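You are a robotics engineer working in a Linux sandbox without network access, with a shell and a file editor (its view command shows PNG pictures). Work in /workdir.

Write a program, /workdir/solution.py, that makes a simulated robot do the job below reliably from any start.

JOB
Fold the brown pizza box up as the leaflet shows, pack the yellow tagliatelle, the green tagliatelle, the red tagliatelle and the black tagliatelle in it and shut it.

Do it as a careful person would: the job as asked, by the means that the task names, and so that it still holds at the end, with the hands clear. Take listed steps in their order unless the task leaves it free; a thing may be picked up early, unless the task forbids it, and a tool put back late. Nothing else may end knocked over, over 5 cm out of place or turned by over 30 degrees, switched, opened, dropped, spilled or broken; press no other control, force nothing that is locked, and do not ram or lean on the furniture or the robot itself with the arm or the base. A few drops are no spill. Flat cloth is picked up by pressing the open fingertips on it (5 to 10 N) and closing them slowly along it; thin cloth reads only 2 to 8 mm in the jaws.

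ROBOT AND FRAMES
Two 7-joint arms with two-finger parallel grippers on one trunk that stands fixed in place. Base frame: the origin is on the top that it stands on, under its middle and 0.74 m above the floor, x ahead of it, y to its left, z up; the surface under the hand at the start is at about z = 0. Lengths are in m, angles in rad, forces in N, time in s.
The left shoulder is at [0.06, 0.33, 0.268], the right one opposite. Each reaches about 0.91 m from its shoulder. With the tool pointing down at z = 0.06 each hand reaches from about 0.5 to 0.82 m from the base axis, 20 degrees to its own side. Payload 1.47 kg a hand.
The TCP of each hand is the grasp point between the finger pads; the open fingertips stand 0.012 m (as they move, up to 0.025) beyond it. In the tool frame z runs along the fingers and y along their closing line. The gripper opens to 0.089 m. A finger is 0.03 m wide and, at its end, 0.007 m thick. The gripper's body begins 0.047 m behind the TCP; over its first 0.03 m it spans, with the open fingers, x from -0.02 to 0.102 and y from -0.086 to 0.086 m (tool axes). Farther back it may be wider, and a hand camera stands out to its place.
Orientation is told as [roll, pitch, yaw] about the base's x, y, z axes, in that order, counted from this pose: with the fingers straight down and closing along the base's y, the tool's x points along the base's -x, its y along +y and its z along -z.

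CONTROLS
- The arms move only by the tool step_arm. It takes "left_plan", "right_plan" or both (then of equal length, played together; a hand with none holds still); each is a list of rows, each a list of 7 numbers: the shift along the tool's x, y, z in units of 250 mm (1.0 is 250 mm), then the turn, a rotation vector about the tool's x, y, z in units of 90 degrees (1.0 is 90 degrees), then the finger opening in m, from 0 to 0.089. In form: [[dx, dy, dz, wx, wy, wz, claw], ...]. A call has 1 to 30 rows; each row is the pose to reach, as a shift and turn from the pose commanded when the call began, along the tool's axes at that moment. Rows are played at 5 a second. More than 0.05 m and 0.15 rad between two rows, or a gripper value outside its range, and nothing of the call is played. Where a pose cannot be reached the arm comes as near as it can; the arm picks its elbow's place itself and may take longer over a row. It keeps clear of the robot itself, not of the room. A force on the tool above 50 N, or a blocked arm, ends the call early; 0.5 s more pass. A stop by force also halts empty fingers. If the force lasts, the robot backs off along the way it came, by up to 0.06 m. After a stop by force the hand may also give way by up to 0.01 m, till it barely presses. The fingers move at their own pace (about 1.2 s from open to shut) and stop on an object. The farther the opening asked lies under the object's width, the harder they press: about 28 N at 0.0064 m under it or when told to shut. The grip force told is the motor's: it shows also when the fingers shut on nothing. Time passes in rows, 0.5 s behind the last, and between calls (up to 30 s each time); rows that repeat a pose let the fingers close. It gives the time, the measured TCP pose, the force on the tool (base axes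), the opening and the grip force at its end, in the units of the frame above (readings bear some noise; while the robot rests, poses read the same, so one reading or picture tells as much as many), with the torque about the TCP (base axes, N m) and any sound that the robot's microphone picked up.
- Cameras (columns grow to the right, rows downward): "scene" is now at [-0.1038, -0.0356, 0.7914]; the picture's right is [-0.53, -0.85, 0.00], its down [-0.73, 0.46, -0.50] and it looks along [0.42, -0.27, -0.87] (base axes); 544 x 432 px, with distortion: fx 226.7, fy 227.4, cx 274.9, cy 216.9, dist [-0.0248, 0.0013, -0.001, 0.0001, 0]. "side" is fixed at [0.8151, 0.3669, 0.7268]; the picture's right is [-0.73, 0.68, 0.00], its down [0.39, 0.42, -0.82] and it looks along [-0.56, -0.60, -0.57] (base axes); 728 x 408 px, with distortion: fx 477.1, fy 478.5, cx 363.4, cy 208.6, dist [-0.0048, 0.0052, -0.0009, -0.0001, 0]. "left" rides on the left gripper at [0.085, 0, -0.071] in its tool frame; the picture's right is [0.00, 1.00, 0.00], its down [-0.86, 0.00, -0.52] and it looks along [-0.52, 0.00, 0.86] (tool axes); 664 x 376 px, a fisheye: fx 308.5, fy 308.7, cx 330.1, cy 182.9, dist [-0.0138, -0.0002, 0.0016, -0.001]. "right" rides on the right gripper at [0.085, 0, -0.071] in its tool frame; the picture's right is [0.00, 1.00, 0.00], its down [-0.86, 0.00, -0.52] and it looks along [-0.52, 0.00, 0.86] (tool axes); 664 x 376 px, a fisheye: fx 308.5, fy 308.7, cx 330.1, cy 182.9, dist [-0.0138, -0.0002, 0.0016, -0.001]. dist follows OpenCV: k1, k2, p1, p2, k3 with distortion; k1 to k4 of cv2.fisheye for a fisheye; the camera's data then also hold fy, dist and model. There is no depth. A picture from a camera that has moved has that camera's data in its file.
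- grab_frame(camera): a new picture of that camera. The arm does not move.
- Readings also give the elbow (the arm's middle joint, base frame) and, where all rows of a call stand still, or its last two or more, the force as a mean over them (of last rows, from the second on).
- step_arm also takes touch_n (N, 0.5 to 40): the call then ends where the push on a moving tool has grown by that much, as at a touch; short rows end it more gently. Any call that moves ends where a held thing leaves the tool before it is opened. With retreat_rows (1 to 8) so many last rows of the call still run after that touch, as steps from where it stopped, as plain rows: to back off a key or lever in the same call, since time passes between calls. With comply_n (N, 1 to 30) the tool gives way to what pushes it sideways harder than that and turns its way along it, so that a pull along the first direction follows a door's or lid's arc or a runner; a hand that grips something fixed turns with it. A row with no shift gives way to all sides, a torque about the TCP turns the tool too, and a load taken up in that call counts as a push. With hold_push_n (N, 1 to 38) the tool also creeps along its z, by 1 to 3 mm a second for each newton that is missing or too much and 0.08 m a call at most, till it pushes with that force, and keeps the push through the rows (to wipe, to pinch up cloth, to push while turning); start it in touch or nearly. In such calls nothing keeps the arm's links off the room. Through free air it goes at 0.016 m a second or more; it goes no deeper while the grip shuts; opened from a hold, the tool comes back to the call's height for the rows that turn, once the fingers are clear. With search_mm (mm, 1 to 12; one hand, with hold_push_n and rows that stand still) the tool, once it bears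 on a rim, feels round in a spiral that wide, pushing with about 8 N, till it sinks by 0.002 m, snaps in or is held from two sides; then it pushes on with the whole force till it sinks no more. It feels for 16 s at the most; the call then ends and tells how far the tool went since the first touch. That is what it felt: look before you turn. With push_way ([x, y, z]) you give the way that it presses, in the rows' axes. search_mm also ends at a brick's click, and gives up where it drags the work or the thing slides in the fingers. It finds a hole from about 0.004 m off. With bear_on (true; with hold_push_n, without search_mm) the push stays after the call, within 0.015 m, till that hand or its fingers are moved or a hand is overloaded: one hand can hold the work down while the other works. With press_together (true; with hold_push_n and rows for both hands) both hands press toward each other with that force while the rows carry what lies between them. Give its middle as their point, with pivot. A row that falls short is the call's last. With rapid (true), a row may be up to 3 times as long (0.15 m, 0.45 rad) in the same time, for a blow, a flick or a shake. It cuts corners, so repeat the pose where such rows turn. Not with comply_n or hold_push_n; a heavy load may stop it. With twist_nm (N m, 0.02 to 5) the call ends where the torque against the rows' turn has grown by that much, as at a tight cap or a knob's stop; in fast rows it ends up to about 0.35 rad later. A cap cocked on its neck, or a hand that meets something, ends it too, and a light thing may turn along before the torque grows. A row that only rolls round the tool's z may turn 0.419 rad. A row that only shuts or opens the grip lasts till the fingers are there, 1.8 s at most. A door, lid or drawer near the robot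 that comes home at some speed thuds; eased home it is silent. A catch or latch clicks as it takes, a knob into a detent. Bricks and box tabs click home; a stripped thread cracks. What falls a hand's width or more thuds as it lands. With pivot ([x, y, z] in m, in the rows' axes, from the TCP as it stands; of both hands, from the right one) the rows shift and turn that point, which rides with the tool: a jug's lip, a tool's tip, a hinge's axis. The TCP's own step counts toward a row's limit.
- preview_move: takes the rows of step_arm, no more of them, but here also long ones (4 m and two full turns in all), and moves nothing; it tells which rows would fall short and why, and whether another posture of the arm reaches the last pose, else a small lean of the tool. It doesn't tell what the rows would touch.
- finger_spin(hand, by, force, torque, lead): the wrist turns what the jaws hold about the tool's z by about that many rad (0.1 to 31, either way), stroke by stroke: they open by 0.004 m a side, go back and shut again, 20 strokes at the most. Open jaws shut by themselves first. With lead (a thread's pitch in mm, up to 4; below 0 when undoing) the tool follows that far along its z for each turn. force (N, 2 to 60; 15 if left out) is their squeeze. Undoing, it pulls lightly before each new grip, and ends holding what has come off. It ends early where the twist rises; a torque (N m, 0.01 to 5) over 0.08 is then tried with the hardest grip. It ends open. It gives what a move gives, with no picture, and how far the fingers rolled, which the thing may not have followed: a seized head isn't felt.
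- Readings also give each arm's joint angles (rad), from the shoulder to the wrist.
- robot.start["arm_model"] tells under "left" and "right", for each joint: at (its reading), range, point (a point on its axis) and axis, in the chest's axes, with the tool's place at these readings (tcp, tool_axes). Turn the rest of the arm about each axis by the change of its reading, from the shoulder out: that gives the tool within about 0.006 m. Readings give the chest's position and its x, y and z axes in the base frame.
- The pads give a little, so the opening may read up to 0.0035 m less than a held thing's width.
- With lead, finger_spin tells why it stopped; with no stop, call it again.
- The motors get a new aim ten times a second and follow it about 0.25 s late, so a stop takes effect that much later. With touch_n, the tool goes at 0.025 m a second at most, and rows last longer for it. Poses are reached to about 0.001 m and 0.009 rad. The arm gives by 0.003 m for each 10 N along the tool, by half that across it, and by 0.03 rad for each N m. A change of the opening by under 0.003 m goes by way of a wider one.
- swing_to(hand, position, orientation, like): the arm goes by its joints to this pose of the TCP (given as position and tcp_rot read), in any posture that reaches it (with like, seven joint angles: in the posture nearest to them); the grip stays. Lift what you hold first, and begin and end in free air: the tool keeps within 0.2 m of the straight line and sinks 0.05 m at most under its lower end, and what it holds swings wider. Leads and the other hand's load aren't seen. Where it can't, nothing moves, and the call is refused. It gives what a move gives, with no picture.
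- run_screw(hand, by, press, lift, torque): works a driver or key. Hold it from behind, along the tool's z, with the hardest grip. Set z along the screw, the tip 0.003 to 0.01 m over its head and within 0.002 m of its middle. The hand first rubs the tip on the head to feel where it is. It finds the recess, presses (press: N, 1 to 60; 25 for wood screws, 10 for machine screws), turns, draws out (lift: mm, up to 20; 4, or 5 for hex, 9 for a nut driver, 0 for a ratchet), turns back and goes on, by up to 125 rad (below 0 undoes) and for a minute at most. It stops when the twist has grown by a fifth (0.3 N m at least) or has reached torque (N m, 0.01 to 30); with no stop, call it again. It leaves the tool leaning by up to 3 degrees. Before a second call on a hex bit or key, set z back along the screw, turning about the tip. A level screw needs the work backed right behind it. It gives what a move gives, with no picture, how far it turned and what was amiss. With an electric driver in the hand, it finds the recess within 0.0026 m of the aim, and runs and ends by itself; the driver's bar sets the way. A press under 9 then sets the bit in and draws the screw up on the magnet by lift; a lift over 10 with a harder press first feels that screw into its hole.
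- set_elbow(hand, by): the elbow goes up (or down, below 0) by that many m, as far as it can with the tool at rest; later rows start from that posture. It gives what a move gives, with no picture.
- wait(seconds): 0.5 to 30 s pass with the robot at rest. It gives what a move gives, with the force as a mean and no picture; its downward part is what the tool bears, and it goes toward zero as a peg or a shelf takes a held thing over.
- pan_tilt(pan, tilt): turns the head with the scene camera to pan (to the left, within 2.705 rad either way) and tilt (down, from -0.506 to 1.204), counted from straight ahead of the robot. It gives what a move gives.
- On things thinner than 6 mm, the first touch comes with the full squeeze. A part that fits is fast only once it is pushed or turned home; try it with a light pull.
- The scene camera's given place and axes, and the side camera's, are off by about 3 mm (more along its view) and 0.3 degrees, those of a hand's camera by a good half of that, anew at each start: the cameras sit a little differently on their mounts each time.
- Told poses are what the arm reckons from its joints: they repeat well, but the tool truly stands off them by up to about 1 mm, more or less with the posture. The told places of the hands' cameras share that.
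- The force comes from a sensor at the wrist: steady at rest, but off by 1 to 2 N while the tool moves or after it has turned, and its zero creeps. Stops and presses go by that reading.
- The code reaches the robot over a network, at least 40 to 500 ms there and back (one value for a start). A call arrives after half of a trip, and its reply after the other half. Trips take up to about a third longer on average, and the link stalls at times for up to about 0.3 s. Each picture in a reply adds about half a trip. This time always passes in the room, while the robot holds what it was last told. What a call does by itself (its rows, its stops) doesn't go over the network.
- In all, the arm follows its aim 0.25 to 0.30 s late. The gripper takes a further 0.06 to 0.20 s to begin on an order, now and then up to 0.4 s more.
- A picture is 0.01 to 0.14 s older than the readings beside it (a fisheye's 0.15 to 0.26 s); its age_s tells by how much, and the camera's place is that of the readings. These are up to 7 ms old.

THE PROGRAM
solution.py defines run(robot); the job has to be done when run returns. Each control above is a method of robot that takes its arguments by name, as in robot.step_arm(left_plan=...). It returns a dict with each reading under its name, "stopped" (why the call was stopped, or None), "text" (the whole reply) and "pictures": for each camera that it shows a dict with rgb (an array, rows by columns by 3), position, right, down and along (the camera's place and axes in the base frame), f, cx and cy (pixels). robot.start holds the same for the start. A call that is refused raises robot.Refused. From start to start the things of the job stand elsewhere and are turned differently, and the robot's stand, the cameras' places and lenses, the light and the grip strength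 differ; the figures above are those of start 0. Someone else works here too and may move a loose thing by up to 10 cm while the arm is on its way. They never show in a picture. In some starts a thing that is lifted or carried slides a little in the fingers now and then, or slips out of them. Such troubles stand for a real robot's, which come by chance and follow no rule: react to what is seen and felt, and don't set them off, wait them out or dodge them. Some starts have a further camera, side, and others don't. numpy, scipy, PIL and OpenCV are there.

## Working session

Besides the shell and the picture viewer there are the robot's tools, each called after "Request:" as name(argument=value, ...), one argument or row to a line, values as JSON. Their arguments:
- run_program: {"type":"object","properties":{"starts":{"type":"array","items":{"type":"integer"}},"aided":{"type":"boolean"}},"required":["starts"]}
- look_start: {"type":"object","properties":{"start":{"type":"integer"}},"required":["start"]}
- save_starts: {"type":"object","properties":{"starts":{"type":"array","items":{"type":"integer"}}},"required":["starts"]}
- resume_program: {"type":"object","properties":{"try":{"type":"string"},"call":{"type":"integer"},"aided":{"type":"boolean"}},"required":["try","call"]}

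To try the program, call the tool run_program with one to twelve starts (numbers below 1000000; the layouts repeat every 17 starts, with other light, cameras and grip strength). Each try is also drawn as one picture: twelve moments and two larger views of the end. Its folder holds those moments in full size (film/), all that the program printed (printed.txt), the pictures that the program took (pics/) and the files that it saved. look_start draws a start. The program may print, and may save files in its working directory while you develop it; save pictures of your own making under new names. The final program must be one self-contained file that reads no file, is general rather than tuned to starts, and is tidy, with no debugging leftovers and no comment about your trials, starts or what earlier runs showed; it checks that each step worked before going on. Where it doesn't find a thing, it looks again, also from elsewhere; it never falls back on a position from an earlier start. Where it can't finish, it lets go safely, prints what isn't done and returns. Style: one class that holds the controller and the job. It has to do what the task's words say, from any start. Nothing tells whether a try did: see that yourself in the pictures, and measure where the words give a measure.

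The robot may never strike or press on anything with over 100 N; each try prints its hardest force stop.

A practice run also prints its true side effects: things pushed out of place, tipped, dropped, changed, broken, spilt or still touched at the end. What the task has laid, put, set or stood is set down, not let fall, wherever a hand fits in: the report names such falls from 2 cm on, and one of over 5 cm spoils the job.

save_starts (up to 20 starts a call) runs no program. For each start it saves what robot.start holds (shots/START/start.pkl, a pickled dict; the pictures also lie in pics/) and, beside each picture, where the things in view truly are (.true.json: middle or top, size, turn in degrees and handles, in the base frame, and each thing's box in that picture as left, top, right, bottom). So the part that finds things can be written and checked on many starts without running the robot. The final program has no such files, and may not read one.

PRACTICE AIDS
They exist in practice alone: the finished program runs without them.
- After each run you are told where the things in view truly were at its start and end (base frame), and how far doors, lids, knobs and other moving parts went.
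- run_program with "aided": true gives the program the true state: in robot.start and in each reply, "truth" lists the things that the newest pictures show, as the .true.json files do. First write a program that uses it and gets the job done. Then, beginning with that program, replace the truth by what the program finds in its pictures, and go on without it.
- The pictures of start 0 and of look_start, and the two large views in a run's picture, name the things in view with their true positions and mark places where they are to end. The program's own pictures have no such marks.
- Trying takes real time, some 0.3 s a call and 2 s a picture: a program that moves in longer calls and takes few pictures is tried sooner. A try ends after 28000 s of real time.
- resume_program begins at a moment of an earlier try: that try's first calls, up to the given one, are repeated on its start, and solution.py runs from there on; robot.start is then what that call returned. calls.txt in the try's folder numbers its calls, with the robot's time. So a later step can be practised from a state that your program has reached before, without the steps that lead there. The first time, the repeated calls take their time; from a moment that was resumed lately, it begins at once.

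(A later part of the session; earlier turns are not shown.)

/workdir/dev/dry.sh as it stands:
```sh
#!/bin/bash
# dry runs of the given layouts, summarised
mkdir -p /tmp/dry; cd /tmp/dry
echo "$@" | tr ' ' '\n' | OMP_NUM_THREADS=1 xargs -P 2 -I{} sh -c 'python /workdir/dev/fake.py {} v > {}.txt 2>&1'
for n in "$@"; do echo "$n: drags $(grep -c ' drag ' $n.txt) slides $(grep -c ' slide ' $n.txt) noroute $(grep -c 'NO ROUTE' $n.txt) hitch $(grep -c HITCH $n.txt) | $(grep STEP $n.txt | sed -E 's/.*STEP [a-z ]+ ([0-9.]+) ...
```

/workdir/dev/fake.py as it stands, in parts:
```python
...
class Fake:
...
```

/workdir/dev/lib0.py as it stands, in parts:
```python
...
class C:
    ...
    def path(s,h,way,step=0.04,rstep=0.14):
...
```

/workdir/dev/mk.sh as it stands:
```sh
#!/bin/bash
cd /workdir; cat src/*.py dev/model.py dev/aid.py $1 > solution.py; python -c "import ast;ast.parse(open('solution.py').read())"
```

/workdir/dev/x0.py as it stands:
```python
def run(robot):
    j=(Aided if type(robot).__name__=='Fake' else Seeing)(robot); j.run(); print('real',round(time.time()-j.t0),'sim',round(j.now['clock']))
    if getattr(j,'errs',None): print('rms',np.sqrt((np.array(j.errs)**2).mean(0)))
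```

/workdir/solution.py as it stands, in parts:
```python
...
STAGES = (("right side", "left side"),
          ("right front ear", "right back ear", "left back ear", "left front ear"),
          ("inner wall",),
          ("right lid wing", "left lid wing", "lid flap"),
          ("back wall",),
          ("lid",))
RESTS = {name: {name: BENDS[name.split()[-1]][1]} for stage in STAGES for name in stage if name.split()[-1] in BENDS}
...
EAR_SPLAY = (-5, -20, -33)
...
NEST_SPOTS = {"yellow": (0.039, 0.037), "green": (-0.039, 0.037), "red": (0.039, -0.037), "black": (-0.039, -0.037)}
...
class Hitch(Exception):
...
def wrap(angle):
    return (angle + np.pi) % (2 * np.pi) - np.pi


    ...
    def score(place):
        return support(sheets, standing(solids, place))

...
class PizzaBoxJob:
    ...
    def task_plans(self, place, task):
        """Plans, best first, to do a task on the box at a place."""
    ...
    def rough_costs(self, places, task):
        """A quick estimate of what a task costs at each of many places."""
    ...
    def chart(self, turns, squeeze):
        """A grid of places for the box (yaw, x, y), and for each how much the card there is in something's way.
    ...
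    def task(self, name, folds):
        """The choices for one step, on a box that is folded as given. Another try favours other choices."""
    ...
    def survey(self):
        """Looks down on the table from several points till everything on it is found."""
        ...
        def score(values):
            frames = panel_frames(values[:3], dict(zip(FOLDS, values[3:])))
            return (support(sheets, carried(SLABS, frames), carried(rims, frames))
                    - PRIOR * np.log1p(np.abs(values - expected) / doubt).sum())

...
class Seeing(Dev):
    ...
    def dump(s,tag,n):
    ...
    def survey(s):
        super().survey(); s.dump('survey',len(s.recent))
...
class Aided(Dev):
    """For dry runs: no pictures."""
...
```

View /workdir/pics/m.png

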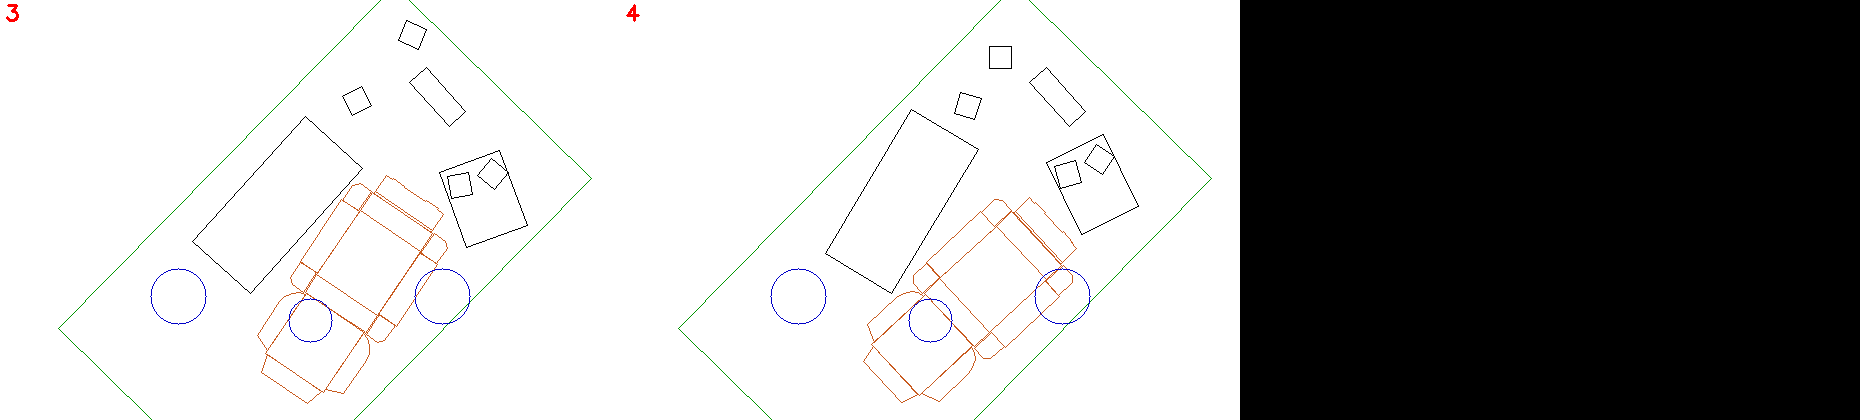

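```bash
cd /workdir; dev/mk.sh dev/x0.py; time dev/dry.sh 3 4; cut -c1-150 /tmp/dry/3.txt | grep -v "None$" | head -50;  grep -c None /tmp/dry/3.txt; cut -c1-150 /tmp/dry/4.txt | grep -v "None$"| head -30
```

```text
3: drags 2 slides 0 noroute 45 hitch 8 | | Not finished: could not fold the right side and the left side. real 504 sim 27 
4: drags 1 slides 0 noroute 98 hitch 8 | | Not finished: could not fold the right side and the left side. real 569 sim 53 
0    here None inf
0    candidate [-0.16  -0.09  55.613] [  inf 0.466] 5.47713264757852 1.450502329529221
0    candidate [-0.1   -0.15  55.613] [  inf 0.746] 5.837518014719873 3.454823797742448
0    candidate [-0.16  -0.07  55.613] [  inf 0.506] 5.722552534916875 1.6795418654472942
0    candidate [-0.14  -0.11  55.613] [  inf 0.979] 5.272069555655333 1.8560810835661357
0    candidate [-0.08   0.03  55.613] [  inf 1.206] 6.228076671876866 3.9538856581925863
0    candidate [ 0.14  -0.15  55.613] [2.047   inf] 4.860448015252568 4.330433572362312
0    candidate [-0.18  -0.07  55.613] [  inf 0.453] 5.852260146785161 1.5162480216197018
2    drag 0.54 left [ 0.12  -0.13  55.613]
8    here None inf
8    candidate [-0.16  -0.09  55.613] [  inf 0.466] 5.310999497859276 1.4344733614213516
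8    candidate [-0.1   -0.15  55.613] [  inf 0.746] 5.669851577570817 3.3858774281402444
8    candidate [-0.18  -0.07  55.613] [  inf 0.453] 5.684593709636106 1.5002190535118327
8    candidate [-0.14  -0.11  55.613] [  inf 0.979] 5.105936405936089 1.7871347139639326
8    candidate [ 0.14  -0.15  55.613] [2.047   inf] 5.020448015252568 4.2442491944827685
8    candidate [-0.08   0.03  55.613] [  inf 1.206] 6.061943522157622 3.9378566900847174
8    candidate [ 0.08  -0.09  55.613] [  inf 2.004] 5.384390255917012 5.250021146433769
8    candidate [-0.16  -0.07  55.613] [  inf 0.506] 5.55641938519763 1.663512897339425
11    drag 1.04 left [ 0.08  -0.13  55.613]
17    here None inf
17    candidate [-0.16  -0.09  55.613] [  inf 0.466] 5.137997557322764 1.4618051513369592
17    candidate [-0.1   -0.15  55.613] [  inf 0.746] 5.49034866676605 3.2036555668497186
17    candidate [-0.18  -0.07  55.613] [  inf 0.453] 5.505090798831339 1.52592620574205
17    candidate [-0.14  -0.11  55.613] [  inf 0.979] 4.932934465399578 1.7806433331141422
17    candidate [-0.08   0.03  55.613] [  inf 1.206] 5.88894158162111 3.9023685737119393
17    candidate [ 0.08  -0.09  55.613] [  inf 2.004] 5.204887345112245 5.323400309199731
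17    candidate [ 0.14  -0.15  55.613] [2.047   inf] 5.180448015252568 4.138167645277867
17    candidate [-0.16  -0.07  55.613] [  inf 0.506] 5.383417444661119 1.6746999309933412
18 NO ROUTE
18    candidate [-0.16  -0.09  55.613] [  inf 0.466] 5.254037557323093 1.4618051513369592
18    candidate [ 0.14  -0.13  55.613] [2.145 2.477] 4.2269431412377205 5.286211593953138
18    candidate [-0.1    0.03  55.613] [  inf 0.685] 5.7187533413071066 2.570885604899204
18    candidate [-0.16  -0.07  55.613] [  inf 0.506] 5.409397444661205 1.6746999309933412
18    candidate [-0.1   -0.15  55.613] [  inf 0.746] 5.654388666765978 3.2036555668497186
18    candidate [ 0.08  -0.09  55.613] [  inf 2.004] 4.609137521026608 5.323400309199731
18    candidate [-0.18  -0.07  55.613] [  inf 0.453] 5.58013962448645 1.52592620574205
18    candidate [ 0.14  -0.17  55.613] [1.763   inf] 4.965386584269195 4.750944080668338
18 NO ROUTE
18    candidate [ 0.14  -0.13  55.613] [2.145 2.477] 3.7049245152541124 5.286211593953138
18    candidate [-0.1    0.03  55.613] [  inf 0.685] 5.304548485259059 2.570885604899204
18    candidate [-0.16  -0.07  55.613] [  inf 0.506] 5.732677444661176 1.6746999309933412
18    candidate [ 0.16  -0.17  55.613] [1.505   inf] 4.542259507740745 4.618598646338263
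18    candidate [ 0.08  -0.09  55.613] [  inf 2.004] 4.418492602718907 5.323400309199731
18    candidate [-0.08  -0.13  55.613] [  inf 1.174] 5.570216568729389 3.4388549180483796
18    candidate [-0.16  -0.09  55.613] [  inf 0.466] 5.8093375573227055 1.4618051513369592
18    candidate [ 0.18  -0.17  55.613] [1.354   inf] 4.864030809547684 5.7495904018359205
18 NO ROUTE
18 HITCH there is no room to work on the box
27    lookout [ 0.212 -0.22   0.   ] left 0 0.26
27    here None inf
11
0    here None inf
0    candidate [-0.18  -0.08  43.315] [2.191 0.453] 4.221369705540035 1.8864598567664754
0    candidate [-0.14  -0.12  43.315] [2.554 0.904] 4.363662079873473 2.8220888292720385
0    candidate [-0.18  -0.06  43.315] [  inf 0.451] 5.668020804733363 1.6223666196129523
0    candidate [-0.08  -0.16  43.315] [  inf 1.024] 5.887435042515037 3.081365979477021
0    candidate [-0.16  -0.1   43.315] [6.679 1.349] 4.854798890150045 2.6325559856128278
0    candidate [-0.08   0.04  43.315] [  inf 1.152] 6.551721287447217 2.836381463583993
0    candidate [-0.04  -0.1   43.315] [  inf 1.368] 6.1614892065229 3.0470094321192938
0    candidate [ 0.1   -0.18  43.315] [1.849   inf] 6.057258294281272 3.5392478089262323
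10    drag 2.15 left [ 0.04  -0.12  43.315]
17    here None inf
17    candidate [-0.18  -0.08  43.315] [2.191 0.453] 3.7523804990172636 1.9713998020879555
17    candidate [-0.14  -0.12  43.315] [2.554 0.904] 3.937872873350626 2.4318490561258708
17    candidate [-0.18  -0.06  43.315] [  inf 0.451] 5.199031598210592 1.708127219289695
17    candidate [-0.08  -0.16  43.315] [  inf 1.024] 5.501078216423871 2.781018832438928
17    candidate [-0.16  -0.1   43.315] [6.679 1.349] 4.385809683627274 2.526850805101507
17    candidate [-0.04  -0.1   43.315] [  inf 1.368] 5.692500000000129 2.8601798605918023
17    candidate [-0.08   0.04  43.315] [  inf 1.152] 6.109247243964576 2.7665753215128337
17    candidate [-0.1   -0.12  43.315] [  inf 1.344] 4.994732194741573 2.6452924046207382
18 NO ROUTE
18 NO ROUTE
18 NO ROUTE
18 NO ROUTE
18    candidate [-0.18  -0.08  43.315] [2.191 0.453] 3.690652256055982 1.9713998020879555
18    candidate [-0.14  -0.12  43.315] [2.554 0.904] 3.877572873351004 2.4318490561258708
18    candidate [-0.18  -0.06  43.315] [  inf 0.451] 4.735781575680143 1.708127219289695
18    candidate [-0.08  -0.16  43.315] [  inf 1.024] 5.34201821642412 2.781018832438928
18    candidate [-0.08   0.04  43.315] [  inf 1.152] 5.437155733811858 2.7665753215128337
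18    candidate [-0.04  -0.1   43.315] [  inf 1.368] 5.370000000000113 2.8601798605918023
18    candidate [-0.16  -0.1   43.315] [6.679 1.349] 4.318309683627317 2.526850805101507
real	9m30.198s
user	16m26.861s
sys	0m47.561s
```

View /workdir/shots/3/pics/000_scene.png

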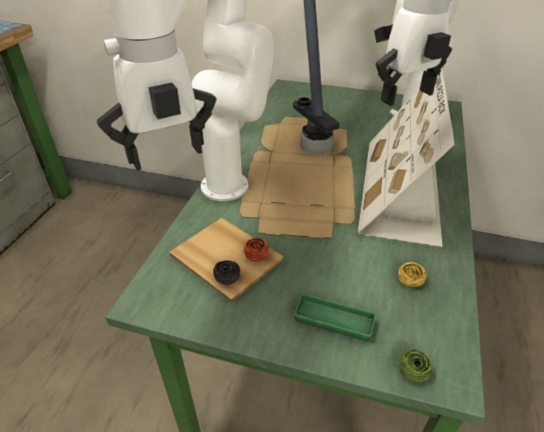

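```bash
cd /workdir; cp solution.py /tmp/sol_feas.py; cat > dev/feas.py <<'E'
"""python dev/feas.py layout: exact plan costs of each step over many places."""
import os,sys,pickle,time
sys.path.insert(0,'/workdir/dev'); from fake import Fake
ns={}; exec(compile(open('/tmp/sol_feas.py').read(),'solution','exec'),ns); globals().update({k:v for k,v in ns.items() if not k.startswith('__')})
n=int(sys.argv[1]); j=Aided(Fake(n,ns)); j.survey(); out={}
for stage in STAGES:
    if stage==('lid',): j.done=list(NEST_SPOTS)
    for name in stage:
        if name in('left back ear','right front ear','left lid wing'): continue
        t0=time.time(); task=j.task(name,j.folds)
        places,hits=j.chart(18,0.01); places=places.reshape(-1,3); hits=hits.ravel()
        ok=np.flatnonzero(hits<4); ok=np.random.default_rng(0).permutation(ok)[:6000]
        rough=j.rough_costs(places[ok],task); score=rough+0.3*hits[ok]; res=[]
        for it in range(110):
            k=score.argmin()
            if not np.isfinite(score[k]): break
            pl=j.task_plans(places[ok[k]],task)
            res.append((*places[ok[k]],hits[ok[k]],rough[k],pl[0].cost if pl else np.inf,pl[0].hand=='left' if pl else 0))
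            apart=places[ok]-places[ok[k]]; apart=np.hypot(np.linalg.norm(apart[:,:2],axis=1),0.2*wrap(apart[:,2]))
            score+=1.0*np.exp(-(apart/0.06)**2); score[k]=np.inf
        out[name]=np.array(res); print(name,len(ok),round(time.time()-t0),flush=True); pickle.dump(out,open('/tmp/feas%d.pkl'%n,'wb'))
    for name in stage: j.folds.update(RESTS[name])
    if stage==STAGES[0]:
        for e in STAGES[1]: j.folds[e]=EAR_SPLAY[1]
E
OMP_NUM_THREADS=1 nohup nice python dev/feas.py 3 > /tmp/feas3.txt 2>&1 &
sleep 1; cp -r src dev/src_v9; dev/mk.sh dev/x0.py; python -c "
for s in range(102,120): print(s,s%17,end='; ')"
```

```text
102 0; 103 1; 104 2; 105 3; 106 4; 107 5; 108 6; 109 7; 110 8; 111 9; 112 10; 113 11; 114 12; 115 13; 116 14; 117 15; 118 16; 119 0; 
```

Request:
run_program(
  starts=[102,103,104,107,108,109,110,111,113,114,116,118],
  aided=true,
)

```text
start 102: the program ran to its end; ended at 941 s after 587 calls; force stops 0; side effects: none; picture: runs/067_start102/film.png
truly, at the start (base frame, m): brown pizza box middle [0.136, -0.154, 0.002], turned -1.0 degrees; yellow tagliatelle middle [0.506, -0.5, 0.014], turned 104.0 degrees; brown pizza box inside top [0.136, -0.152, 0.003], turned -1.0 degrees; green tagliatelle middle [0.556, -0.629, 0.014], turned -16.0 degrees; red tagliatelle middle [0.14, -0.465, 0.026], turned -160.0 degrees; black tagliatelle middle [0.184, -0.542, 0.026], turned -120.0 degrees; leaflet middle [0.41, -0.126, 0.133], turned -91.0 degrees; brown pizza box right back ear middle [0.255, -0.033, 0.002], turned to 0.0 degrees (shut 90.0, open 0.0); brown pizza box right side middle [0.254, -0.155, 0.002], turned to 0.0 degrees (shut 90.0, open 0.0); brown pizza box right lid wing middle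 [0.247, 0.089, 0.002], turned to 0.0 degrees (shut 90.0, open 0.0); brown pizza box back wall middle [0.137, -0.031, 0.002], turned to -0.0 degrees (shut 90.0, open 0.0); brown pizza box right front ear middle [0.253, -0.278, 0.002], turned to -0.0 degrees (shut 90.0, open 0.0); brown pizza box lid middle [0.139, 0.087, 0.002], turned to 0.0 degrees (shut 90.0, open 0.0); pasta board middle [0.118, -0.528, 0.006], turned -60.0 degrees; brown pizza box front wall middle [0.135, -0.277, 0.002], turned to -0.0 degrees (shut 90.0, open 0.0); brown pizza box lid flap middle [0.14, 0.201, 0.002], turned to 0.0 degrees (shut 90.0, open 0.0)
truly, at the end (base frame, m): brown pizza box middle [0.257, 0.184, 0.002], turned -56.0 degrees; yellow tagliatelle middle [0.313, 0.17, 0.017], turned -147.0 degrees; brown pizza box inside top [0.259, 0.185, 0.003], turned -56.0 degrees; green tagliatelle middle [0.269, 0.237, 0.017], turned 125.0 degrees; brown pizza box wall top middle [0.179, 0.132, 0.055], turned to 82.2 degrees (shut 90.0, open 0.0); brown pizza box front wall middle [0.176, 0.13, 0.028], turned to 89.5 degrees (shut 90.0, open 0.0); brown pizza box inner wall middle [0.182, 0.134, 0.029], turned to 97.0 degrees (shut 90.0, open 0.0); brown pizza box lid flap middle [0.186, 0.137, 0.028], turned to 86.3 degrees (shut 90.0, open 0.0); brown pizza box right front ear middle [0.214, 0.08, 0.028], turned to 89.6 degrees (shut 90.0, open 0.0); brown pizza box left front ear middle [0.145, 0.184, 0.028], turned to 89.6 degrees (shut 90.0, open 0.0); brown pizza box lid middle [0.263, 0.188, 0.052], turned to 93.6 degrees (shut 90.0, open 0.0); brown pizza box back wall middle [0.338, 0.238, 0.028], turned to 87.9 degrees (shut 90.0, open 0.0); brown pizza box right back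 ear middle [0.369, 0.183, 0.028], turned to 89.9 degrees (shut 90.0, open 0.0); brown pizza box right lid wing middle [0.308, 0.114, 0.031], turned to 90.1 degrees (shut 90.0, open 0.0); brown pizza box right side middle [0.308, 0.107, 0.028], turned to 89.5 degrees (shut 90.0, open 0.0); brown pizza box left lid wing middle [0.212, 0.258, 0.031], turned to 90.7 degrees (shut 90.0, open 0.0)
truly, parts that move: brown pizza box right back ear turns from 90 (shut) to 0 (open) degrees: 0 at the start, -27.7 to 158.9 on the way, 89.9 at the end; brown pizza box right side turns from 90 (shut) to 0 (open) degrees: 0 at the start, 0 to 147.7 on the way, 89.5 at the end; brown pizza box right lid wing turns from 90 (shut) to 0 (open) degrees: 0 at the start, 0 to 152.8 on the way, 90.1 at the end; brown pizza box back wall turns from 90 (shut) to 0 (open) degrees: -0 at the start, -0.3 to 90.5 on the way, 87.9 at the end; brown pizza box right front ear turns from 90 (shut) to 0 (open) degrees: -0 at the start, -27.3 to 157.7 on the way, 89.6 at the end; brown pizza box lid turns from 90 (shut) to 0 (open) degrees: 0 at the start, -6.5 to 93.6 on the way, 93.6 at the end; brown pizza box front wall turns from 90 (shut) to 0 (open) degrees: -0 at the start, -0.1 to 90.5 on the way, 89.5 at the end; brown pizza box lid flap turns from 90 (shut) to 0 (open) degrees: 0 at the start, 0 to 113.5 on the way, 86.3 at the end
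The box is folded, packed and shut.
real 1549 sim 940
rms [1.736 1.53  0.205]

start 103: the program ran to its end; ended at 1016 s after 625 calls; force stops 0; side effects: none; picture: runs/067_start103/film.png
truly, at the start (base frame, m): brown pizza box middle [0.142, -0.149, 0.002], turned 6.0 degrees; yellow tagliatelle middle [0.469, -0.36, 0.014], turned 102.0 degrees; brown pizza box inside top [0.142, -0.147, 0.003], turned 6.0 degrees; green tagliatelle middle [0.559, -0.579, 0.014], turned 37.0 degrees; red tagliatelle middle [0.181, -0.47, 0.026], turned 176.0 degrees; black tagliatelle middle [0.19, -0.557, 0.026], turned -144.0 degrees; leaflet middle [0.447, -0.06, 0.133], turned -80.0 degrees; brown pizza box right back ear middle [0.247, -0.015, 0.002], turned to 0.0 degrees (shut 90.0, open 0.0); brown pizza box right side middle [0.26, -0.137, 0.002], turned to 0.0 degrees (shut 90.0, open 0.0); brown pizza box right lid wing middle [0.225, 0.105, 0.002], turned to 0.0 degrees (shut 90.0, open 0.0); brown pizza box right front ear middle [0.272, -0.259, 0.002], turned to -0.0 degrees (shut 90.0, open 0.0); brown pizza box back wall middle [0.13, -0.027, 0.002], turned to -0.0 degrees (shut 90.0, open 0.0); pasta board middle [0.136, -0.519, 0.006], turned -84.0 degrees; brown pizza box lid middle [0.118, 0.091, 0.002], turned to 0.0 degrees (shut 90.0, open 0.0); brown pizza box front wall middle [0.154, -0.272, 0.002], turned to -0.0 degrees (shut 90.0, open 0.0); crumb tray middle [0.37, -0.62, 0.01], turned -3.0 degrees
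truly, at the end (base frame, m): brown pizza box middle [0.322, -0.397, 0.002], turned 23.0 degrees; yellow tagliatelle middle [0.344, -0.348, 0.017], turned 121.0 degrees; brown pizza box inside top [0.321, -0.395, 0.003], turned 23.0 degrees; green tagliatelle middle [0.27, -0.378, 0.017], turned 62.0 degrees; red tagliatelle middle [0.372, -0.418, 0.017], turned 166.0 degrees; brown pizza box back wall middle [0.285, -0.306, 0.028], turned to 87.7 degrees (shut 90.0, open 0.0); brown pizza box right back ear middle [0.344, -0.286, 0.028], turned to 89.8 degrees (shut 90.0, open 0.0); brown pizza box lid middle [0.319, -0.39, 0.052], turned to 93.6 degrees (shut 90.0, open 0.0); brown pizza box left lid wing middle [0.24, -0.426, 0.031], turned to 90.3 degrees (shut 90.0, open 0.0); brown pizza box left side middle [0.237, -0.432, 0.028], turned to 89.5 degrees (shut 90.0, open 0.0); brown pizza box right lid wing middle [0.401, -0.359, 0.031], turned to 90.7 degrees (shut 90.0, open 0.0); leaflet middle [0.455, -0.059, 0.133], turned -78.0 degrees; brown pizza box right side middle [0.407, -0.361, 0.028], turned to 89.5 degrees (shut 90.0, open 0.0); brown pizza box wall top middle [0.358, -0.483, 0.055], turned to 81.2 degrees (shut 90.0, open 0.0); brown pizza box lid flap middle [0.355, -0.475, 0.028], turned to 86.2 degrees (shut 90.0, open 0.0); brown pizza box inner wall middle [0.357, -0.479, 0.029], turned to 98.0 degrees (shut 90.0, open 0.0)
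truly, parts that move: brown pizza box right back ear turns from 90 (shut) to 0 (open) degrees: 0 at the start, -27.8 to 157.6 on the way, 89.8 at the end; brown pizza box right side turns from 90 (shut) to 0 (open) degrees: 0 at the start, 0 to 148.1 on the way, 89.5 at the end; brown pizza box right lid wing turns from 90 (shut) to 0 (open) degrees: 0 at the start, 0 to 153.7 on the way, 90.7 at the end; brown pizza box right front ear turns from 90 (shut) to 0 (open) degrees: -0 at the start, -27.8 to 157.6 on the way, 89.6 at the end; brown pizza box back wall turns from 90 (shut) to 0 (open) degrees: -0 at the start, -0.4 to 90.5 on the way, 87.7 at the end; brown pizza box lid turns from 90 (shut) to 0 (open) degrees: 0 at the start, -8.4 to 93.6 on the way, 93.6 at the end; brown pizza box front wall turns from 90 (shut) to 0 (open) degrees: -0 at the start, -0.1 to 90.5 on the way, 89.5 at the end; brown pizza box inner wall turns from 90 (shut) to 0 (open) degrees: -0 at the start, -0 to 121.9 on the way, 98 at the end
The box is folded, packed and shut.
real 1611 sim 1014
rms [0.971 1.049 0.135]

start 104: the program ran to its end; ended at 948 s after 518 calls; force stops 1, the hardest at 50 N; side effects: none; picture: runs/067_start104/film.png
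truly, at the start (base frame, m): brown pizza box middle [0.11, -0.165, 0.002], turned 2.0 degrees; yellow tagliatelle middle [0.391, -0.491, 0.014], turned 91.0 degrees; brown pizza box inside top [0.11, -0.163, 0.003], turned 2.0 degrees; green tagliatelle middle [0.557, -0.528, 0.014], turned 1.0 degrees; red tagliatelle middle [0.14, -0.466, 0.026], turned 175.0 degrees; black tagliatelle middle [0.147, -0.554, 0.026], turned -145.0 degrees; leaflet middle [0.51, -0.165, 0.133], turned -94.0 degrees; pasta board middle [0.093, -0.514, 0.006], turned -85.0 degrees; crumb tray middle [0.37, -0.62, 0.01], turned -3.0 degrees; brown pizza box right back ear middle [0.224, -0.038, 0.002], turned to 0.0 degrees (shut 90.0, open 0.0); brown pizza box right side middle [0.228, -0.161, 0.002], turned to 0.0 degrees (shut 90.0, open 0.0); brown pizza box right lid wing middle [0.21, 0.083, 0.002], turned to 0.0 degrees (shut 90.0, open 0.0)
truly, at the end (base frame, m): brown pizza box middle [0.268, -0.093, 0.002], turned -1.0 degrees; yellow tagliatelle middle [0.309, -0.052, 0.017], turned -111.0 degrees; brown pizza box inside top [0.268, -0.091, 0.003], turned -1.0 degrees; green tagliatelle middle [0.229, -0.052, 0.017], turned 68.0 degrees; red tagliatelle middle [0.302, -0.126, 0.017], turned 150.0 degrees; black tagliatelle middle [0.227, -0.127, 0.017], turned -16.0 degrees; brown pizza box back wall middle [0.27, 0.005, 0.028], turned to 87.7 degrees (shut 90.0, open 0.0); brown pizza box right back ear middle [0.333, -0.001, 0.028], turned to 89.6 degrees (shut 90.0, open 0.0); brown pizza box left back ear middle [0.208, 0.002, 0.028], turned to 89.6 degrees (shut 90.0, open 0.0); brown pizza box lid middle [0.269, -0.086, 0.052], turned to 93.6 degrees (shut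 90.0, open 0.0); brown pizza box right lid wing middle [0.355, -0.09, 0.031], turned to 91.2 degrees (shut 90.0, open 0.0); brown pizza box right side middle [0.36, -0.095, 0.028], turned to 89.5 degrees (shut 90.0, open 0.0); brown pizza box left lid wing middle [0.182, -0.087, 0.031], turned to 91.5 degrees (shut 90.0, open 0.0); brown pizza box left side middle [0.177, -0.091, 0.028], turned to 89.5 degrees (shut 90.0, open 0.0); brown pizza box wall top middle [0.267, -0.186, 0.055], turned to 86.4 degrees (shut 90.0, open 0.0); brown pizza box lid flap middle [0.267, -0.178, 0.028], turned to 86.2 degrees (shut 90.0, open 0.0)
truly, parts that move: brown pizza box right back ear turns from 90 (shut) to 0 (open) degrees: 0 at the start, -29 to 157.4 on the way, 89.6 at the end; brown pizza box right side turns from 90 (shut) to 0 (open) degrees: 0 at the start, 0 to 148.4 on the way, 89.5 at the end; brown pizza box right lid wing turns from 90 (shut) to 0 (open) degrees: 0 at the start, 0 to 154.4 on the way, 91.2 at the end; brown pizza box right front ear turns from 90 (shut) to 0 (open) degrees: -0 at the start, -28.5 to 162.4 on the way, 89.6 at the end; brown pizza box back wall turns from 90 (shut) to 0 (open) degrees: -0 at the start, -0.1 to 90.5 on the way, 87.7 at the end; brown pizza box front wall turns from 90 (shut) to 0 (open) degrees: -0 at the start, -0.2 to 90.5 on the way, 89.5 at the end; brown pizza box lid flap turns from 90 (shut) to 0 (open) degrees: 0 at the start, 0 to 112.3 on the way, 86.2 at the end; brown pizza box lid turns from 90 (shut) to 0 (open) degrees: 0 at the start, -2.5 to 93.6 on the way, 93.6 at the end
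The box is folded, packed and shut.
real 1370 sim 944
rms [1.316 1.461 0.167]

start 107: the program ran to its end; ended at 1448 s after 702 calls; force stops 1, the hardest at 50 N; side effects: none; picture: runs/067_start107/film.png
truly, at the start (base frame, m): brown pizza box middle [0.167, -0.132, 0.002], turned -3.0 degrees; yellow tagliatelle middle [0.384, -0.414, 0.014], turned 77.0 degrees; brown pizza box inside top [0.167, -0.13, 0.003], turned -3.0 degrees; green tagliatelle middle [0.505, -0.682, 0.014], turned 15.0 degrees; red tagliatelle middle [0.173, -0.475, 0.026], turned -178.0 degrees; black tagliatelle middle [0.192, -0.561, 0.026], turned -138.0 degrees; leaflet middle [0.431, -0.055, 0.133], turned -92.0 degrees; pasta board middle [0.134, -0.528, 0.006], turned -78.0 degrees; brown pizza box right back ear middle [0.291, -0.016, 0.002], turned to 0.0 degrees (shut 90.0, open 0.0); brown pizza box right side middle [0.285, -0.138, 0.002], turned to 0.0 degrees (shut 90.0, open 0.0); brown pizza box right front ear middle [0.279, -0.261, 0.002], turned to -0.0 degrees (shut 90.0, open 0.0); brown pizza box right lid wing middle [0.288, 0.107, 0.002], turned to 0.0 degrees (shut 90.0, open 0.0); crumb tray middle [0.37, -0.62, 0.01], turned -3.0 degrees; brown pizza box back wall middle [0.174, -0.009, 0.002], turned to -0.0 degrees (shut 90.0, open 0.0); brown pizza box lid middle [0.18, 0.109, 0.002], turned to 0.0 degrees (shut 90.0, open 0.0); brown pizza box front wall middle [0.161, -0.255, 0.002], turned to -0.0 degrees (shut 90.0, open 0.0)
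truly, at the end (base frame, m): brown pizza box middle [0.2, -0.057, 0.002], turned -7.0 degrees; yellow tagliatelle middle [0.242, -0.025, 0.017], turned 137.0 degrees; brown pizza box inside top [0.2, -0.055, 0.003], turned -7.0 degrees; green tagliatelle middle [0.165, -0.015, 0.017], turned 15.0 degrees; black tagliatelle middle [0.154, -0.093, 0.017], turned -21.0 degrees; brown pizza box wall top middle [0.189, -0.15, 0.055], turned to 79.0 degrees (shut 90.0, open 0.0); brown pizza box inner wall middle [0.19, -0.146, 0.03], turned to 100.0 degrees (shut 90.0, open 0.0); brown pizza box front wall middle [0.189, -0.153, 0.028], turned to 89.6 degrees (shut 90.0, open 0.0); brown pizza box lid flap middle [0.19, -0.142, 0.028], turned to 86.3 degrees (shut 90.0, open 0.0); brown pizza box left front ear middle [0.127, -0.143, 0.028], turned to 89.6 degrees (shut 90.0, open 0.0); brown pizza box lid middle [0.201, -0.05, 0.052], turned to 93.5 degrees (shut 90.0, open 0.0); brown pizza box left lid wing middle [0.115, -0.043, 0.031], turned to 92.2 degrees (shut 90.0, open 0.0); brown pizza box left side middle [0.109, -0.047, 0.028], turned to 89.5 degrees (shut 90.0, open 0.0); brown pizza box right lid wing middle [0.287, -0.063, 0.031], turned to 90.4 degrees (shut 90.0, open 0.0); brown pizza box right side middle [0.291, -0.068, 0.028], turned to 89.5 degrees (shut 90.0, open 0.0); brown pizza box back wall middle [0.211, 0.04, 0.028], turned to 87.8 degrees (shut 90.0, open 0.0)
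truly, parts that move: brown pizza box right back ear turns from 90 (shut) to 0 (open) degrees: 0 at the start, -27.8 to 156.7 on the way, 89.5 at the end; brown pizza box right side turns from 90 (shut) to 0 (open) degrees: 0 at the start, 0 to 147.8 on the way, 89.5 at the end; brown pizza box right front ear turns from 90 (shut) to 0 (open) degrees: -0 at the start, -27.6 to 160.1 on the way, 89.6 at the end; brown pizza box right lid wing turns from 90 (shut) to 0 (open) degrees: 0 at the start, 0 to 152.3 on the way, 90.4 at the end; brown pizza box back wall turns from 90 (shut) to 0 (open) degrees: -0 at the start, -0.2 to 90.5 on the way, 87.8 at the end; brown pizza box lid turns from 90 (shut) to 0 (open) degrees: 0 at the start, -14.9 to 93.5 on the way, 93.5 at the end; brown pizza box front wall turns from 90 (shut) to 0 (open) degrees: -0 at the start, -0.2 to 90.6 on the way, 89.6 at the end; brown pizza box inner wall turns from 90 (shut) to 0 (open) degrees: -0 at the start, -0.1 to 124.1 on the way, 100 at the end
The box is folded, packed and shut.
real 2209 sim 1445
rms [3.151 1.57  0.636]

start 108: the program ran to its end; ended at 1299 s after 707 calls; force stops 0; side effects: none; picture: runs/067_start108/film.png
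truly, at the start (base frame, m): brown pizza box middle [0.188, 0.133, 0.002], turned 9.0 degrees; yellow tagliatelle middle [0.432, -0.129, 0.014], turned 86.0 degrees; brown pizza box inside top [0.188, 0.135, 0.003], turned 9.0 degrees; green tagliatelle middle [0.567, -0.309, 0.014], turned 40.0 degrees; red tagliatelle middle [0.222, -0.136, 0.026], turned 169.0 degrees; black tagliatelle middle [0.221, -0.224, 0.026], turned -151.0 degrees; leaflet middle [0.489, 0.166, 0.133], turned -82.0 degrees; brown pizza box right front ear middle [0.324, 0.032, 0.002], turned to -0.0 degrees (shut 90.0, open 0.0); crumb tray middle [0.37, -0.32, 0.01], turned -3.0 degrees; brown pizza box right side middle [0.304, 0.153, 0.002], turned to 0.0 degrees (shut 90.0, open 0.0); brown pizza box front wall middle [0.208, 0.012, 0.002], turned to -0.0 degrees (shut 90.0, open 0.0); brown pizza box wall top middle [0.213, -0.018, 0.002], turned to -0.0 degrees (shut 90.0, open 0.0); brown pizza box inner wall middle [0.218, -0.047, 0.002], turned to -0.0 degrees (shut 90.0, open 0.0); brown pizza box right back ear middle [0.284, 0.274, 0.002], turned to 0.0 degrees (shut 90.0, open 0.0); brown pizza box back wall middle [0.168, 0.255, 0.002], turned to -0.0 degrees (shut 90.0, open 0.0); brown pizza box left front ear middle [0.091, -0.007, 0.002], turned to -0.0 degrees (shut 90.0, open 0.0)
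truly, at the end (base frame, m): brown pizza box middle [0.263, 0.432, 0.002], turned 176.0 degrees; yellow tagliatelle middle [0.221, 0.398, 0.017], turned -33.0 degrees; brown pizza box inside top [0.263, 0.43, 0.003], turned 176.0 degrees; green tagliatelle middle [0.299, 0.395, 0.017], turned -110.0 degrees; red tagliatelle middle [0.223, 0.474, 0.017], turned 109.0 degrees; black tagliatelle middle [0.305, 0.474, 0.017], turned 59.0 degrees; brown pizza box wall top middle [0.269, 0.525, 0.055], turned to 78.0 degrees (shut 90.0, open 0.0); brown pizza box right front ear middle [0.207, 0.529, 0.028], turned to 89.6 degrees (shut 90.0, open 0.0); brown pizza box front wall middle [0.27, 0.528, 0.028], turned to 89.6 degrees (shut 90.0, open 0.0); brown pizza box inner wall middle [0.269, 0.521, 0.03], turned to 101.1 degrees (shut 90.0, open 0.0); brown pizza box lid flap middle [0.269, 0.517, 0.03], turned to 86.6 degrees (shut 90.0, open 0.0); brown pizza box back wall middle [0.257, 0.334, 0.028], turned to 87.7 degrees (shut 90.0, open 0.0); brown pizza box left back ear middle [0.319, 0.334, 0.028], turned to 89.8 degrees (shut 90.0, open 0.0); brown pizza box left front ear middle [0.332, 0.521, 0.028], turned to 89.6 degrees (shut 90.0, open 0.0); brown pizza box lid middle [0.263, 0.425, 0.053], turned to 93.2 degrees (shut 90.0, open 0.0); brown pizza box right back ear middle [0.195, 0.343, 0.028], turned to 89.8 degrees (shut 90.0, open 0.0)
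truly, parts that move: brown pizza box right front ear turns from 90 (shut) to 0 (open) degrees: -0 at the start, -27.8 to 161.4 on the way, 89.6 at the end; brown pizza box right side turns from 90 (shut) to 0 (open) degrees: 0 at the start, 0 to 148.2 on the way, 89.4 at the end; brown pizza box front wall turns from 90 (shut) to 0 (open) degrees: -0 at the start, -0.2 to 90.6 on the way, 89.6 at the end; brown pizza box wall top turns from 90 (shut) to 0 (open) degrees: -0 at the start, -0.3 to 81.5 on the way, 78 at the end; brown pizza box inner wall turns from 90 (shut) to 0 (open) degrees: -0 at the start, -0 to 124 on the way, 101.1 at the end; brown pizza box right back ear turns from 90 (shut) to 0 (open) degrees: 0 at the start, -28.2 to 165.5 on the way, 89.8 at the end; brown pizza box back wall turns from 90 (shut) to 0 (open) degrees: -0 at the start, -0.7 to 90.5 on the way, 87.7 at the end; brown pizza box left front ear turns from 90 (shut) to 0 (open) degrees: -0 at the start, -40.9 to 158.5 on the way, 89.6 at the end
The box is folded, packed and shut.
real 1853 sim 1296
rms [2.245 1.978 0.42 ]

start 109: the program ran to its end; ended at 725 s after 527 calls; force stops 0; side effects: none; picture: runs/067_start109/film.png
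truly, at the start (base frame, m): brown pizza box middle [0.123, -0.159, 0.002], turned 5.0 degrees; yellow tagliatelle middle [0.472, -0.533, 0.014], turned 110.0 degrees; brown pizza box inside top [0.123, -0.157, 0.003], turned 5.0 degrees; green tagliatelle middle [0.576, -0.663, 0.014], turned -10.0 degrees; red tagliatelle middle [0.178, -0.489, 0.026], turned 158.0 degrees; black tagliatelle middle [0.159, -0.575, 0.026], turned -162.0 degrees; leaflet middle [0.475, -0.168, 0.133], turned -81.0 degrees; pasta board middle [0.12, -0.521, 0.006], turned -102.0 degrees; brown pizza box right back ear middle [0.229, -0.026, 0.002], turned to 0.0 degrees (shut 90.0, open 0.0); brown pizza box right side middle [0.241, -0.148, 0.002], turned to 0.0 degrees (shut 90.0, open 0.0); brown pizza box right lid wing middle [0.208, 0.095, 0.002], turned to 0.0 degrees (shut 90.0, open 0.0); brown pizza box right front ear middle [0.252, -0.27, 0.002], turned to -0.0 degrees (shut 90.0, open 0.0); brown pizza box back wall middle [0.112, -0.036, 0.002], turned to -0.0 degrees (shut 90.0, open 0.0); crumb tray middle [0.37, -0.62, 0.01], turned -3.0 degrees; brown pizza box lid middle [0.101, 0.081, 0.002], turned to 0.0 degrees (shut 90.0, open 0.0)
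truly, at the end (base frame, m): brown pizza box middle [0.25, 0.12, 0.002], turned -49.0 degrees; yellow tagliatelle middle [0.304, 0.115, 0.017], turned -111.0 degrees; brown pizza box inside top [0.251, 0.122, 0.003], turned -49.0 degrees; green tagliatelle middle [0.254, 0.176, 0.017], turned 160.0 degrees; red tagliatelle middle [0.247, 0.073, 0.017], turned -62.0 degrees; black tagliatelle middle [0.197, 0.126, 0.017], turned -84.0 degrees; brown pizza box wall top middle [0.179, 0.06, 0.055], turned to 78.6 degrees (shut 90.0, open 0.0); brown pizza box inner wall middle [0.182, 0.062, 0.03], turned to 100.5 degrees (shut 90.0, open 0.0); brown pizza box front wall middle [0.176, 0.057, 0.028], turned to 89.6 degrees (shut 90.0, open 0.0); brown pizza box lid flap middle [0.185, 0.065, 0.028], turned to 86.2 degrees (shut 90.0, open 0.0); brown pizza box left front ear middle [0.138, 0.107, 0.028], turned to 89.6 degrees (shut 90.0, open 0.0); brown pizza box lid middle [0.255, 0.125, 0.052], turned to 93.6 degrees (shut 90.0, open 0.0); brown pizza box back wall middle [0.324, 0.184, 0.028], turned to 87.7 degrees (shut 90.0, open 0.0); brown pizza box right lid wing middle [0.309, 0.057, 0.031], turned to 90.7 degrees (shut 90.0, open 0.0); brown pizza box right side middle [0.31, 0.051, 0.028], turned to 89.5 degrees (shut 90.0, open 0.0); brown pizza box left back ear middle [0.28, 0.229, 0.028], turned to 89.6 degrees (shut 90.0, open 0.0)
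truly, parts that move: brown pizza box right back ear turns from 90 (shut) to 0 (open) degrees: 0 at the start, -25.5 to 159 on the way, 89.6 at the end; brown pizza box right side turns from 90 (shut) to 0 (open) degrees: 0 at the start, 0 to 147 on the way, 89.5 at the end; brown pizza box right lid wing turns from 90 (shut) to 0 (open) degrees: 0 at the start, 0 to 153.7 on the way, 90.7 at the end; brown pizza box right front ear turns from 90 (shut) to 0 (open) degrees: -0 at the start, -25.1 to 153 on the way, 89.8 at the end; brown pizza box back wall turns from 90 (shut) to 0 (open) degrees: -0 at the start, -0.1 to 90.5 on the way, 87.7 at the end; brown pizza box lid turns from 90 (shut) to 0 (open) degrees: 0 at the start, -7.3 to 93.6 on the way, 93.6 at the end; brown pizza box inner wall turns from 90 (shut) to 0 (open) degrees: -0 at the start, -0 to 123.9 on the way, 100.5 at the end; brown pizza box front wall turns from 90 (shut) to 0 (open) degrees: -0 at the start, -0.1 to 90.6 on the way, 89.6 at the end
The box is folded, packed and shut.
real 1182 sim 724
rms [1.656 1.85  0.224]

start 110: the program ran to its end; ended at 988 s after 621 calls; force stops 0; side effects: none; picture: runs/067_start110/film.png
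truly, at the start (base frame, m): brown pizza box middle [0.137, -0.142, 0.002], turned -2.0 degrees; yellow tagliatelle middle [0.383, -0.482, 0.014], turned 65.0 degrees; brown pizza box inside top [0.137, -0.14, 0.003], turned -2.0 degrees; green tagliatelle middle [0.509, -0.612, 0.014], turned 36.0 degrees; red tagliatelle middle [0.211, -0.48, 0.026], turned 164.0 degrees; black tagliatelle middle [0.202, -0.567, 0.026], turned -156.0 degrees; leaflet middle [0.41, -0.141, 0.133], turned -83.0 degrees; brown pizza box right back ear middle [0.26, -0.024, 0.002], turned to 0.0 degrees (shut 90.0, open 0.0); brown pizza box right lid wing middle [0.255, 0.098, 0.002], turned to 0.0 degrees (shut 90.0, open 0.0); brown pizza box right side middle [0.255, -0.147, 0.002], turned to 0.0 degrees (shut 90.0, open 0.0); pasta board middle [0.157, -0.518, 0.006], turned -96.0 degrees; brown pizza box back wall middle [0.142, -0.019, 0.002], turned to -0.0 degrees (shut 90.0, open 0.0); brown pizza box lid middle [0.147, 0.099, 0.002], turned to 0.0 degrees (shut 90.0, open 0.0); brown pizza box right front ear middle [0.25, -0.269, 0.002], turned to -0.0 degrees (shut 90.0, open 0.0); crumb tray middle [0.37, -0.62, 0.01], turned -3.0 degrees; brown pizza box lid flap middle [0.152, 0.213, 0.002], turned to 0.0 degrees (shut 90.0, open 0.0)
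truly, at the end (base frame, m): brown pizza box middle [0.278, 0.199, 0.002], turned -58.0 degrees; yellow tagliatelle middle [0.328, 0.188, 0.017], turned -115.0 degrees; brown pizza box inside top [0.28, 0.2, 0.003], turned -58.0 degrees; green tagliatelle middle [0.289, 0.254, 0.017], turned 65.0 degrees; brown pizza box wall top middle [0.199, 0.149, 0.055], turned to 87.4 degrees (shut 90.0, open 0.0); brown pizza box front wall middle [0.196, 0.147, 0.028], turned to 89.5 degrees (shut 90.0, open 0.0); brown pizza box inner wall middle [0.202, 0.151, 0.029], turned to 91.8 degrees (shut 90.0, open 0.0); brown pizza box lid flap middle [0.206, 0.154, 0.028], turned to 86.3 degrees (shut 90.0, open 0.0); brown pizza box right front ear middle [0.232, 0.096, 0.028], turned to 89.6 degrees (shut 90.0, open 0.0); brown pizza box back wall middle [0.361, 0.251, 0.028], turned to 87.8 degrees (shut 90.0, open 0.0); brown pizza box left front ear middle [0.166, 0.202, 0.028], turned to 89.6 degrees (shut 90.0, open 0.0); brown pizza box lid middle [0.284, 0.203, 0.052], turned to 93.5 degrees (shut 90.0, open 0.0); brown pizza box right back ear middle [0.391, 0.196, 0.028], turned to 89.5 degrees (shut 90.0, open 0.0); brown pizza box right lid wing middle [0.328, 0.127, 0.031], turned to 89.8 degrees (shut 90.0, open 0.0); brown pizza box right side middle [0.327, 0.121, 0.028], turned to 89.7 degrees (shut 90.0, open 0.0); brown pizza box left lid wing middle [0.235, 0.275, 0.031], turned to 89.9 degrees (shut 90.0, open 0.0)
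truly, parts that move: brown pizza box right back ear turns from 90 (shut) to 0 (open) degrees: 0 at the start, -26 to 165.1 on the way, 89.5 at the end; brown pizza box right lid wing turns from 90 (shut) to 0 (open) degrees: 0 at the start, 0 to 151.9 on the way, 89.8 at the end; brown pizza box right side turns from 90 (shut) to 0 (open) degrees: 0 at the start, 0 to 147.1 on the way, 89.7 at the end; brown pizza box back wall turns from 90 (shut) to 0 (open) degrees: -0 at the start, -0.5 to 90.5 on the way, 87.8 at the end; brown pizza box lid turns from 90 (shut) to 0 (open) degrees: 0 at the start, -6 to 93.5 on the way, 93.5 at the end; brown pizza box right front ear turns from 90 (shut) to 0 (open) degrees: -0 at the start, -25.6 to 155.5 on the way, 89.6 at the end; brown pizza box lid flap turns from 90 (shut) to 0 (open) degrees: 0 at the start, 0 to 113.2 on the way, 86.3 at the end; brown pizza box front wall turns from 90 (shut) to 0 (open) degrees: -0 at the start, -0.2 to 90.6 on the way, 89.5 at the end
The box is folded, packed and shut.
real 1551 sim 987
rms [2.267 0.933 0.208]

start 111: the program ran to its end; ended at 793 s after 580 calls; force stops 1, the hardest at 50 N; side effects: none; picture: runs/067_start111/film.png
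truly, at the start (base frame, m): brown pizza box middle [0.108, -0.161, 0.002], turned -1.0 degrees; yellow tagliatelle middle [0.388, -0.501, 0.014], turned 117.0 degrees; brown pizza box inside top [0.108, -0.159, 0.003], turned -1.0 degrees; green tagliatelle middle [0.57, -0.628, 0.014], turned -20.0 degrees; red tagliatelle middle [0.163, -0.49, 0.026], turned 156.0 degrees; black tagliatelle middle [0.141, -0.576, 0.026], turned -164.0 degrees; leaflet middle [0.468, -0.191, 0.133], turned -84.0 degrees; brown pizza box right back ear middle [0.229, -0.041, 0.002], turned to 0.0 degrees (shut 90.0, open 0.0); brown pizza box right lid wing middle [0.221, 0.081, 0.002], turned to 0.0 degrees (shut 90.0, open 0.0); brown pizza box right side middle [0.227, -0.164, 0.002], turned to 0.0 degrees (shut 90.0, open 0.0); pasta board middle [0.104, -0.52, 0.006], turned -104.0 degrees; brown pizza box back wall middle [0.111, -0.038, 0.002], turned to -0.0 degrees (shut 90.0, open 0.0); brown pizza box lid middle [0.113, 0.08, 0.002], turned to 0.0 degrees (shut 90.0, open 0.0); brown pizza box right front ear middle [0.224, -0.286, 0.002], turned to -0.0 degrees (shut 90.0, open 0.0); crumb tray middle [0.37, -0.62, 0.01], turned -3.0 degrees; brown pizza box lid flap middle [0.116, 0.194, 0.002], turned to 0.0 degrees (shut 90.0, open 0.0)
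truly, at the end (base frame, m): brown pizza box middle [0.263, -0.312, 0.002], turned 6.0 degrees; yellow tagliatelle middle [0.3, -0.267, 0.017], turned -82.0 degrees; brown pizza box inside top [0.263, -0.31, 0.003], turned 6.0 degrees; green tagliatelle middle [0.22, -0.276, 0.017], turned 51.0 degrees; brown pizza box back wall middle [0.253, -0.215, 0.028], turned to 88.6 degrees (shut 90.0, open 0.0); brown pizza box right back ear middle [0.316, -0.213, 0.028], turned to 89.5 degrees (shut 90.0, open 0.0); brown pizza box lid middle [0.262, -0.306, 0.052], turned to 92.8 degrees (shut 90.0, open 0.0); brown pizza box wall top middle [0.272, -0.405, 0.055], turned to 79.3 degrees (shut 90.0, open 0.0); brown pizza box left lid wing middle [0.177, -0.317, 0.031], turned to 92.4 degrees (shut 90.0, open 0.0); brown pizza box left side middle [0.172, -0.321, 0.028], turned to 89.4 degrees (shut 90.0, open 0.0); leaflet middle [0.468, -0.191, 0.133], turned -84.0 degrees; brown pizza box right front ear middle [0.334, -0.398, 0.028], turned to 89.6 degrees (shut 90.0, open 0.0); brown pizza box right lid wing middle [0.349, -0.3, 0.031], turned to 90.6 degrees (shut 90.0, open 0.0); brown pizza box front wall middle [0.273, -0.408, 0.028], turned to 89.6 degrees (shut 90.0, open 0.0); crumb tray middle [0.37, -0.62, 0.01], turned -3.0 degrees; brown pizza box inner wall middle [0.272, -0.401, 0.03], turned to 99.8 degrees (shut 90.0, open 0.0)
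truly, parts that move: brown pizza box right back ear turns from 90 (shut) to 0 (open) degrees: 0 at the start, -24.8 to 158 on the way, 89.5 at the end; brown pizza box right lid wing turns from 90 (shut) to 0 (open) degrees: 0 at the start, 0 to 153.5 on the way, 90.6 at the end; brown pizza box right side turns from 90 (shut) to 0 (open) degrees: 0 at the start, 0 to 146.7 on the way, 89.4 at the end; brown pizza box back wall turns from 90 (shut) to 0 (open) degrees: -0 at the start, -0.4 to 90.5 on the way, 88.6 at the end; brown pizza box lid turns from 90 (shut) to 0 (open) degrees: 0 at the start, -25.8 to 92.8 on the way, 92.8 at the end; brown pizza box right front ear turns from 90 (shut) to 0 (open) degrees: -0 at the start, -24.5 to 169.5 on the way, 89.6 at the end; brown pizza box lid flap turns from 90 (shut) to 0 (open) degrees: 0 at the start, 0 to 112.8 on the way, 87.2 at the end; brown pizza box front wall turns from 90 (shut) to 0 (open) degrees: -0 at the start, -0.2 to 90.5 on the way, 89.6 at the end
The box is folded, packed and shut.
real 1384 sim 792
rms [0.853 2.018 0.192]

start 113: the program ran to its end; ended at 783 s after 530 calls; force stops 0; side effects: none; picture: runs/067_start113/film.png
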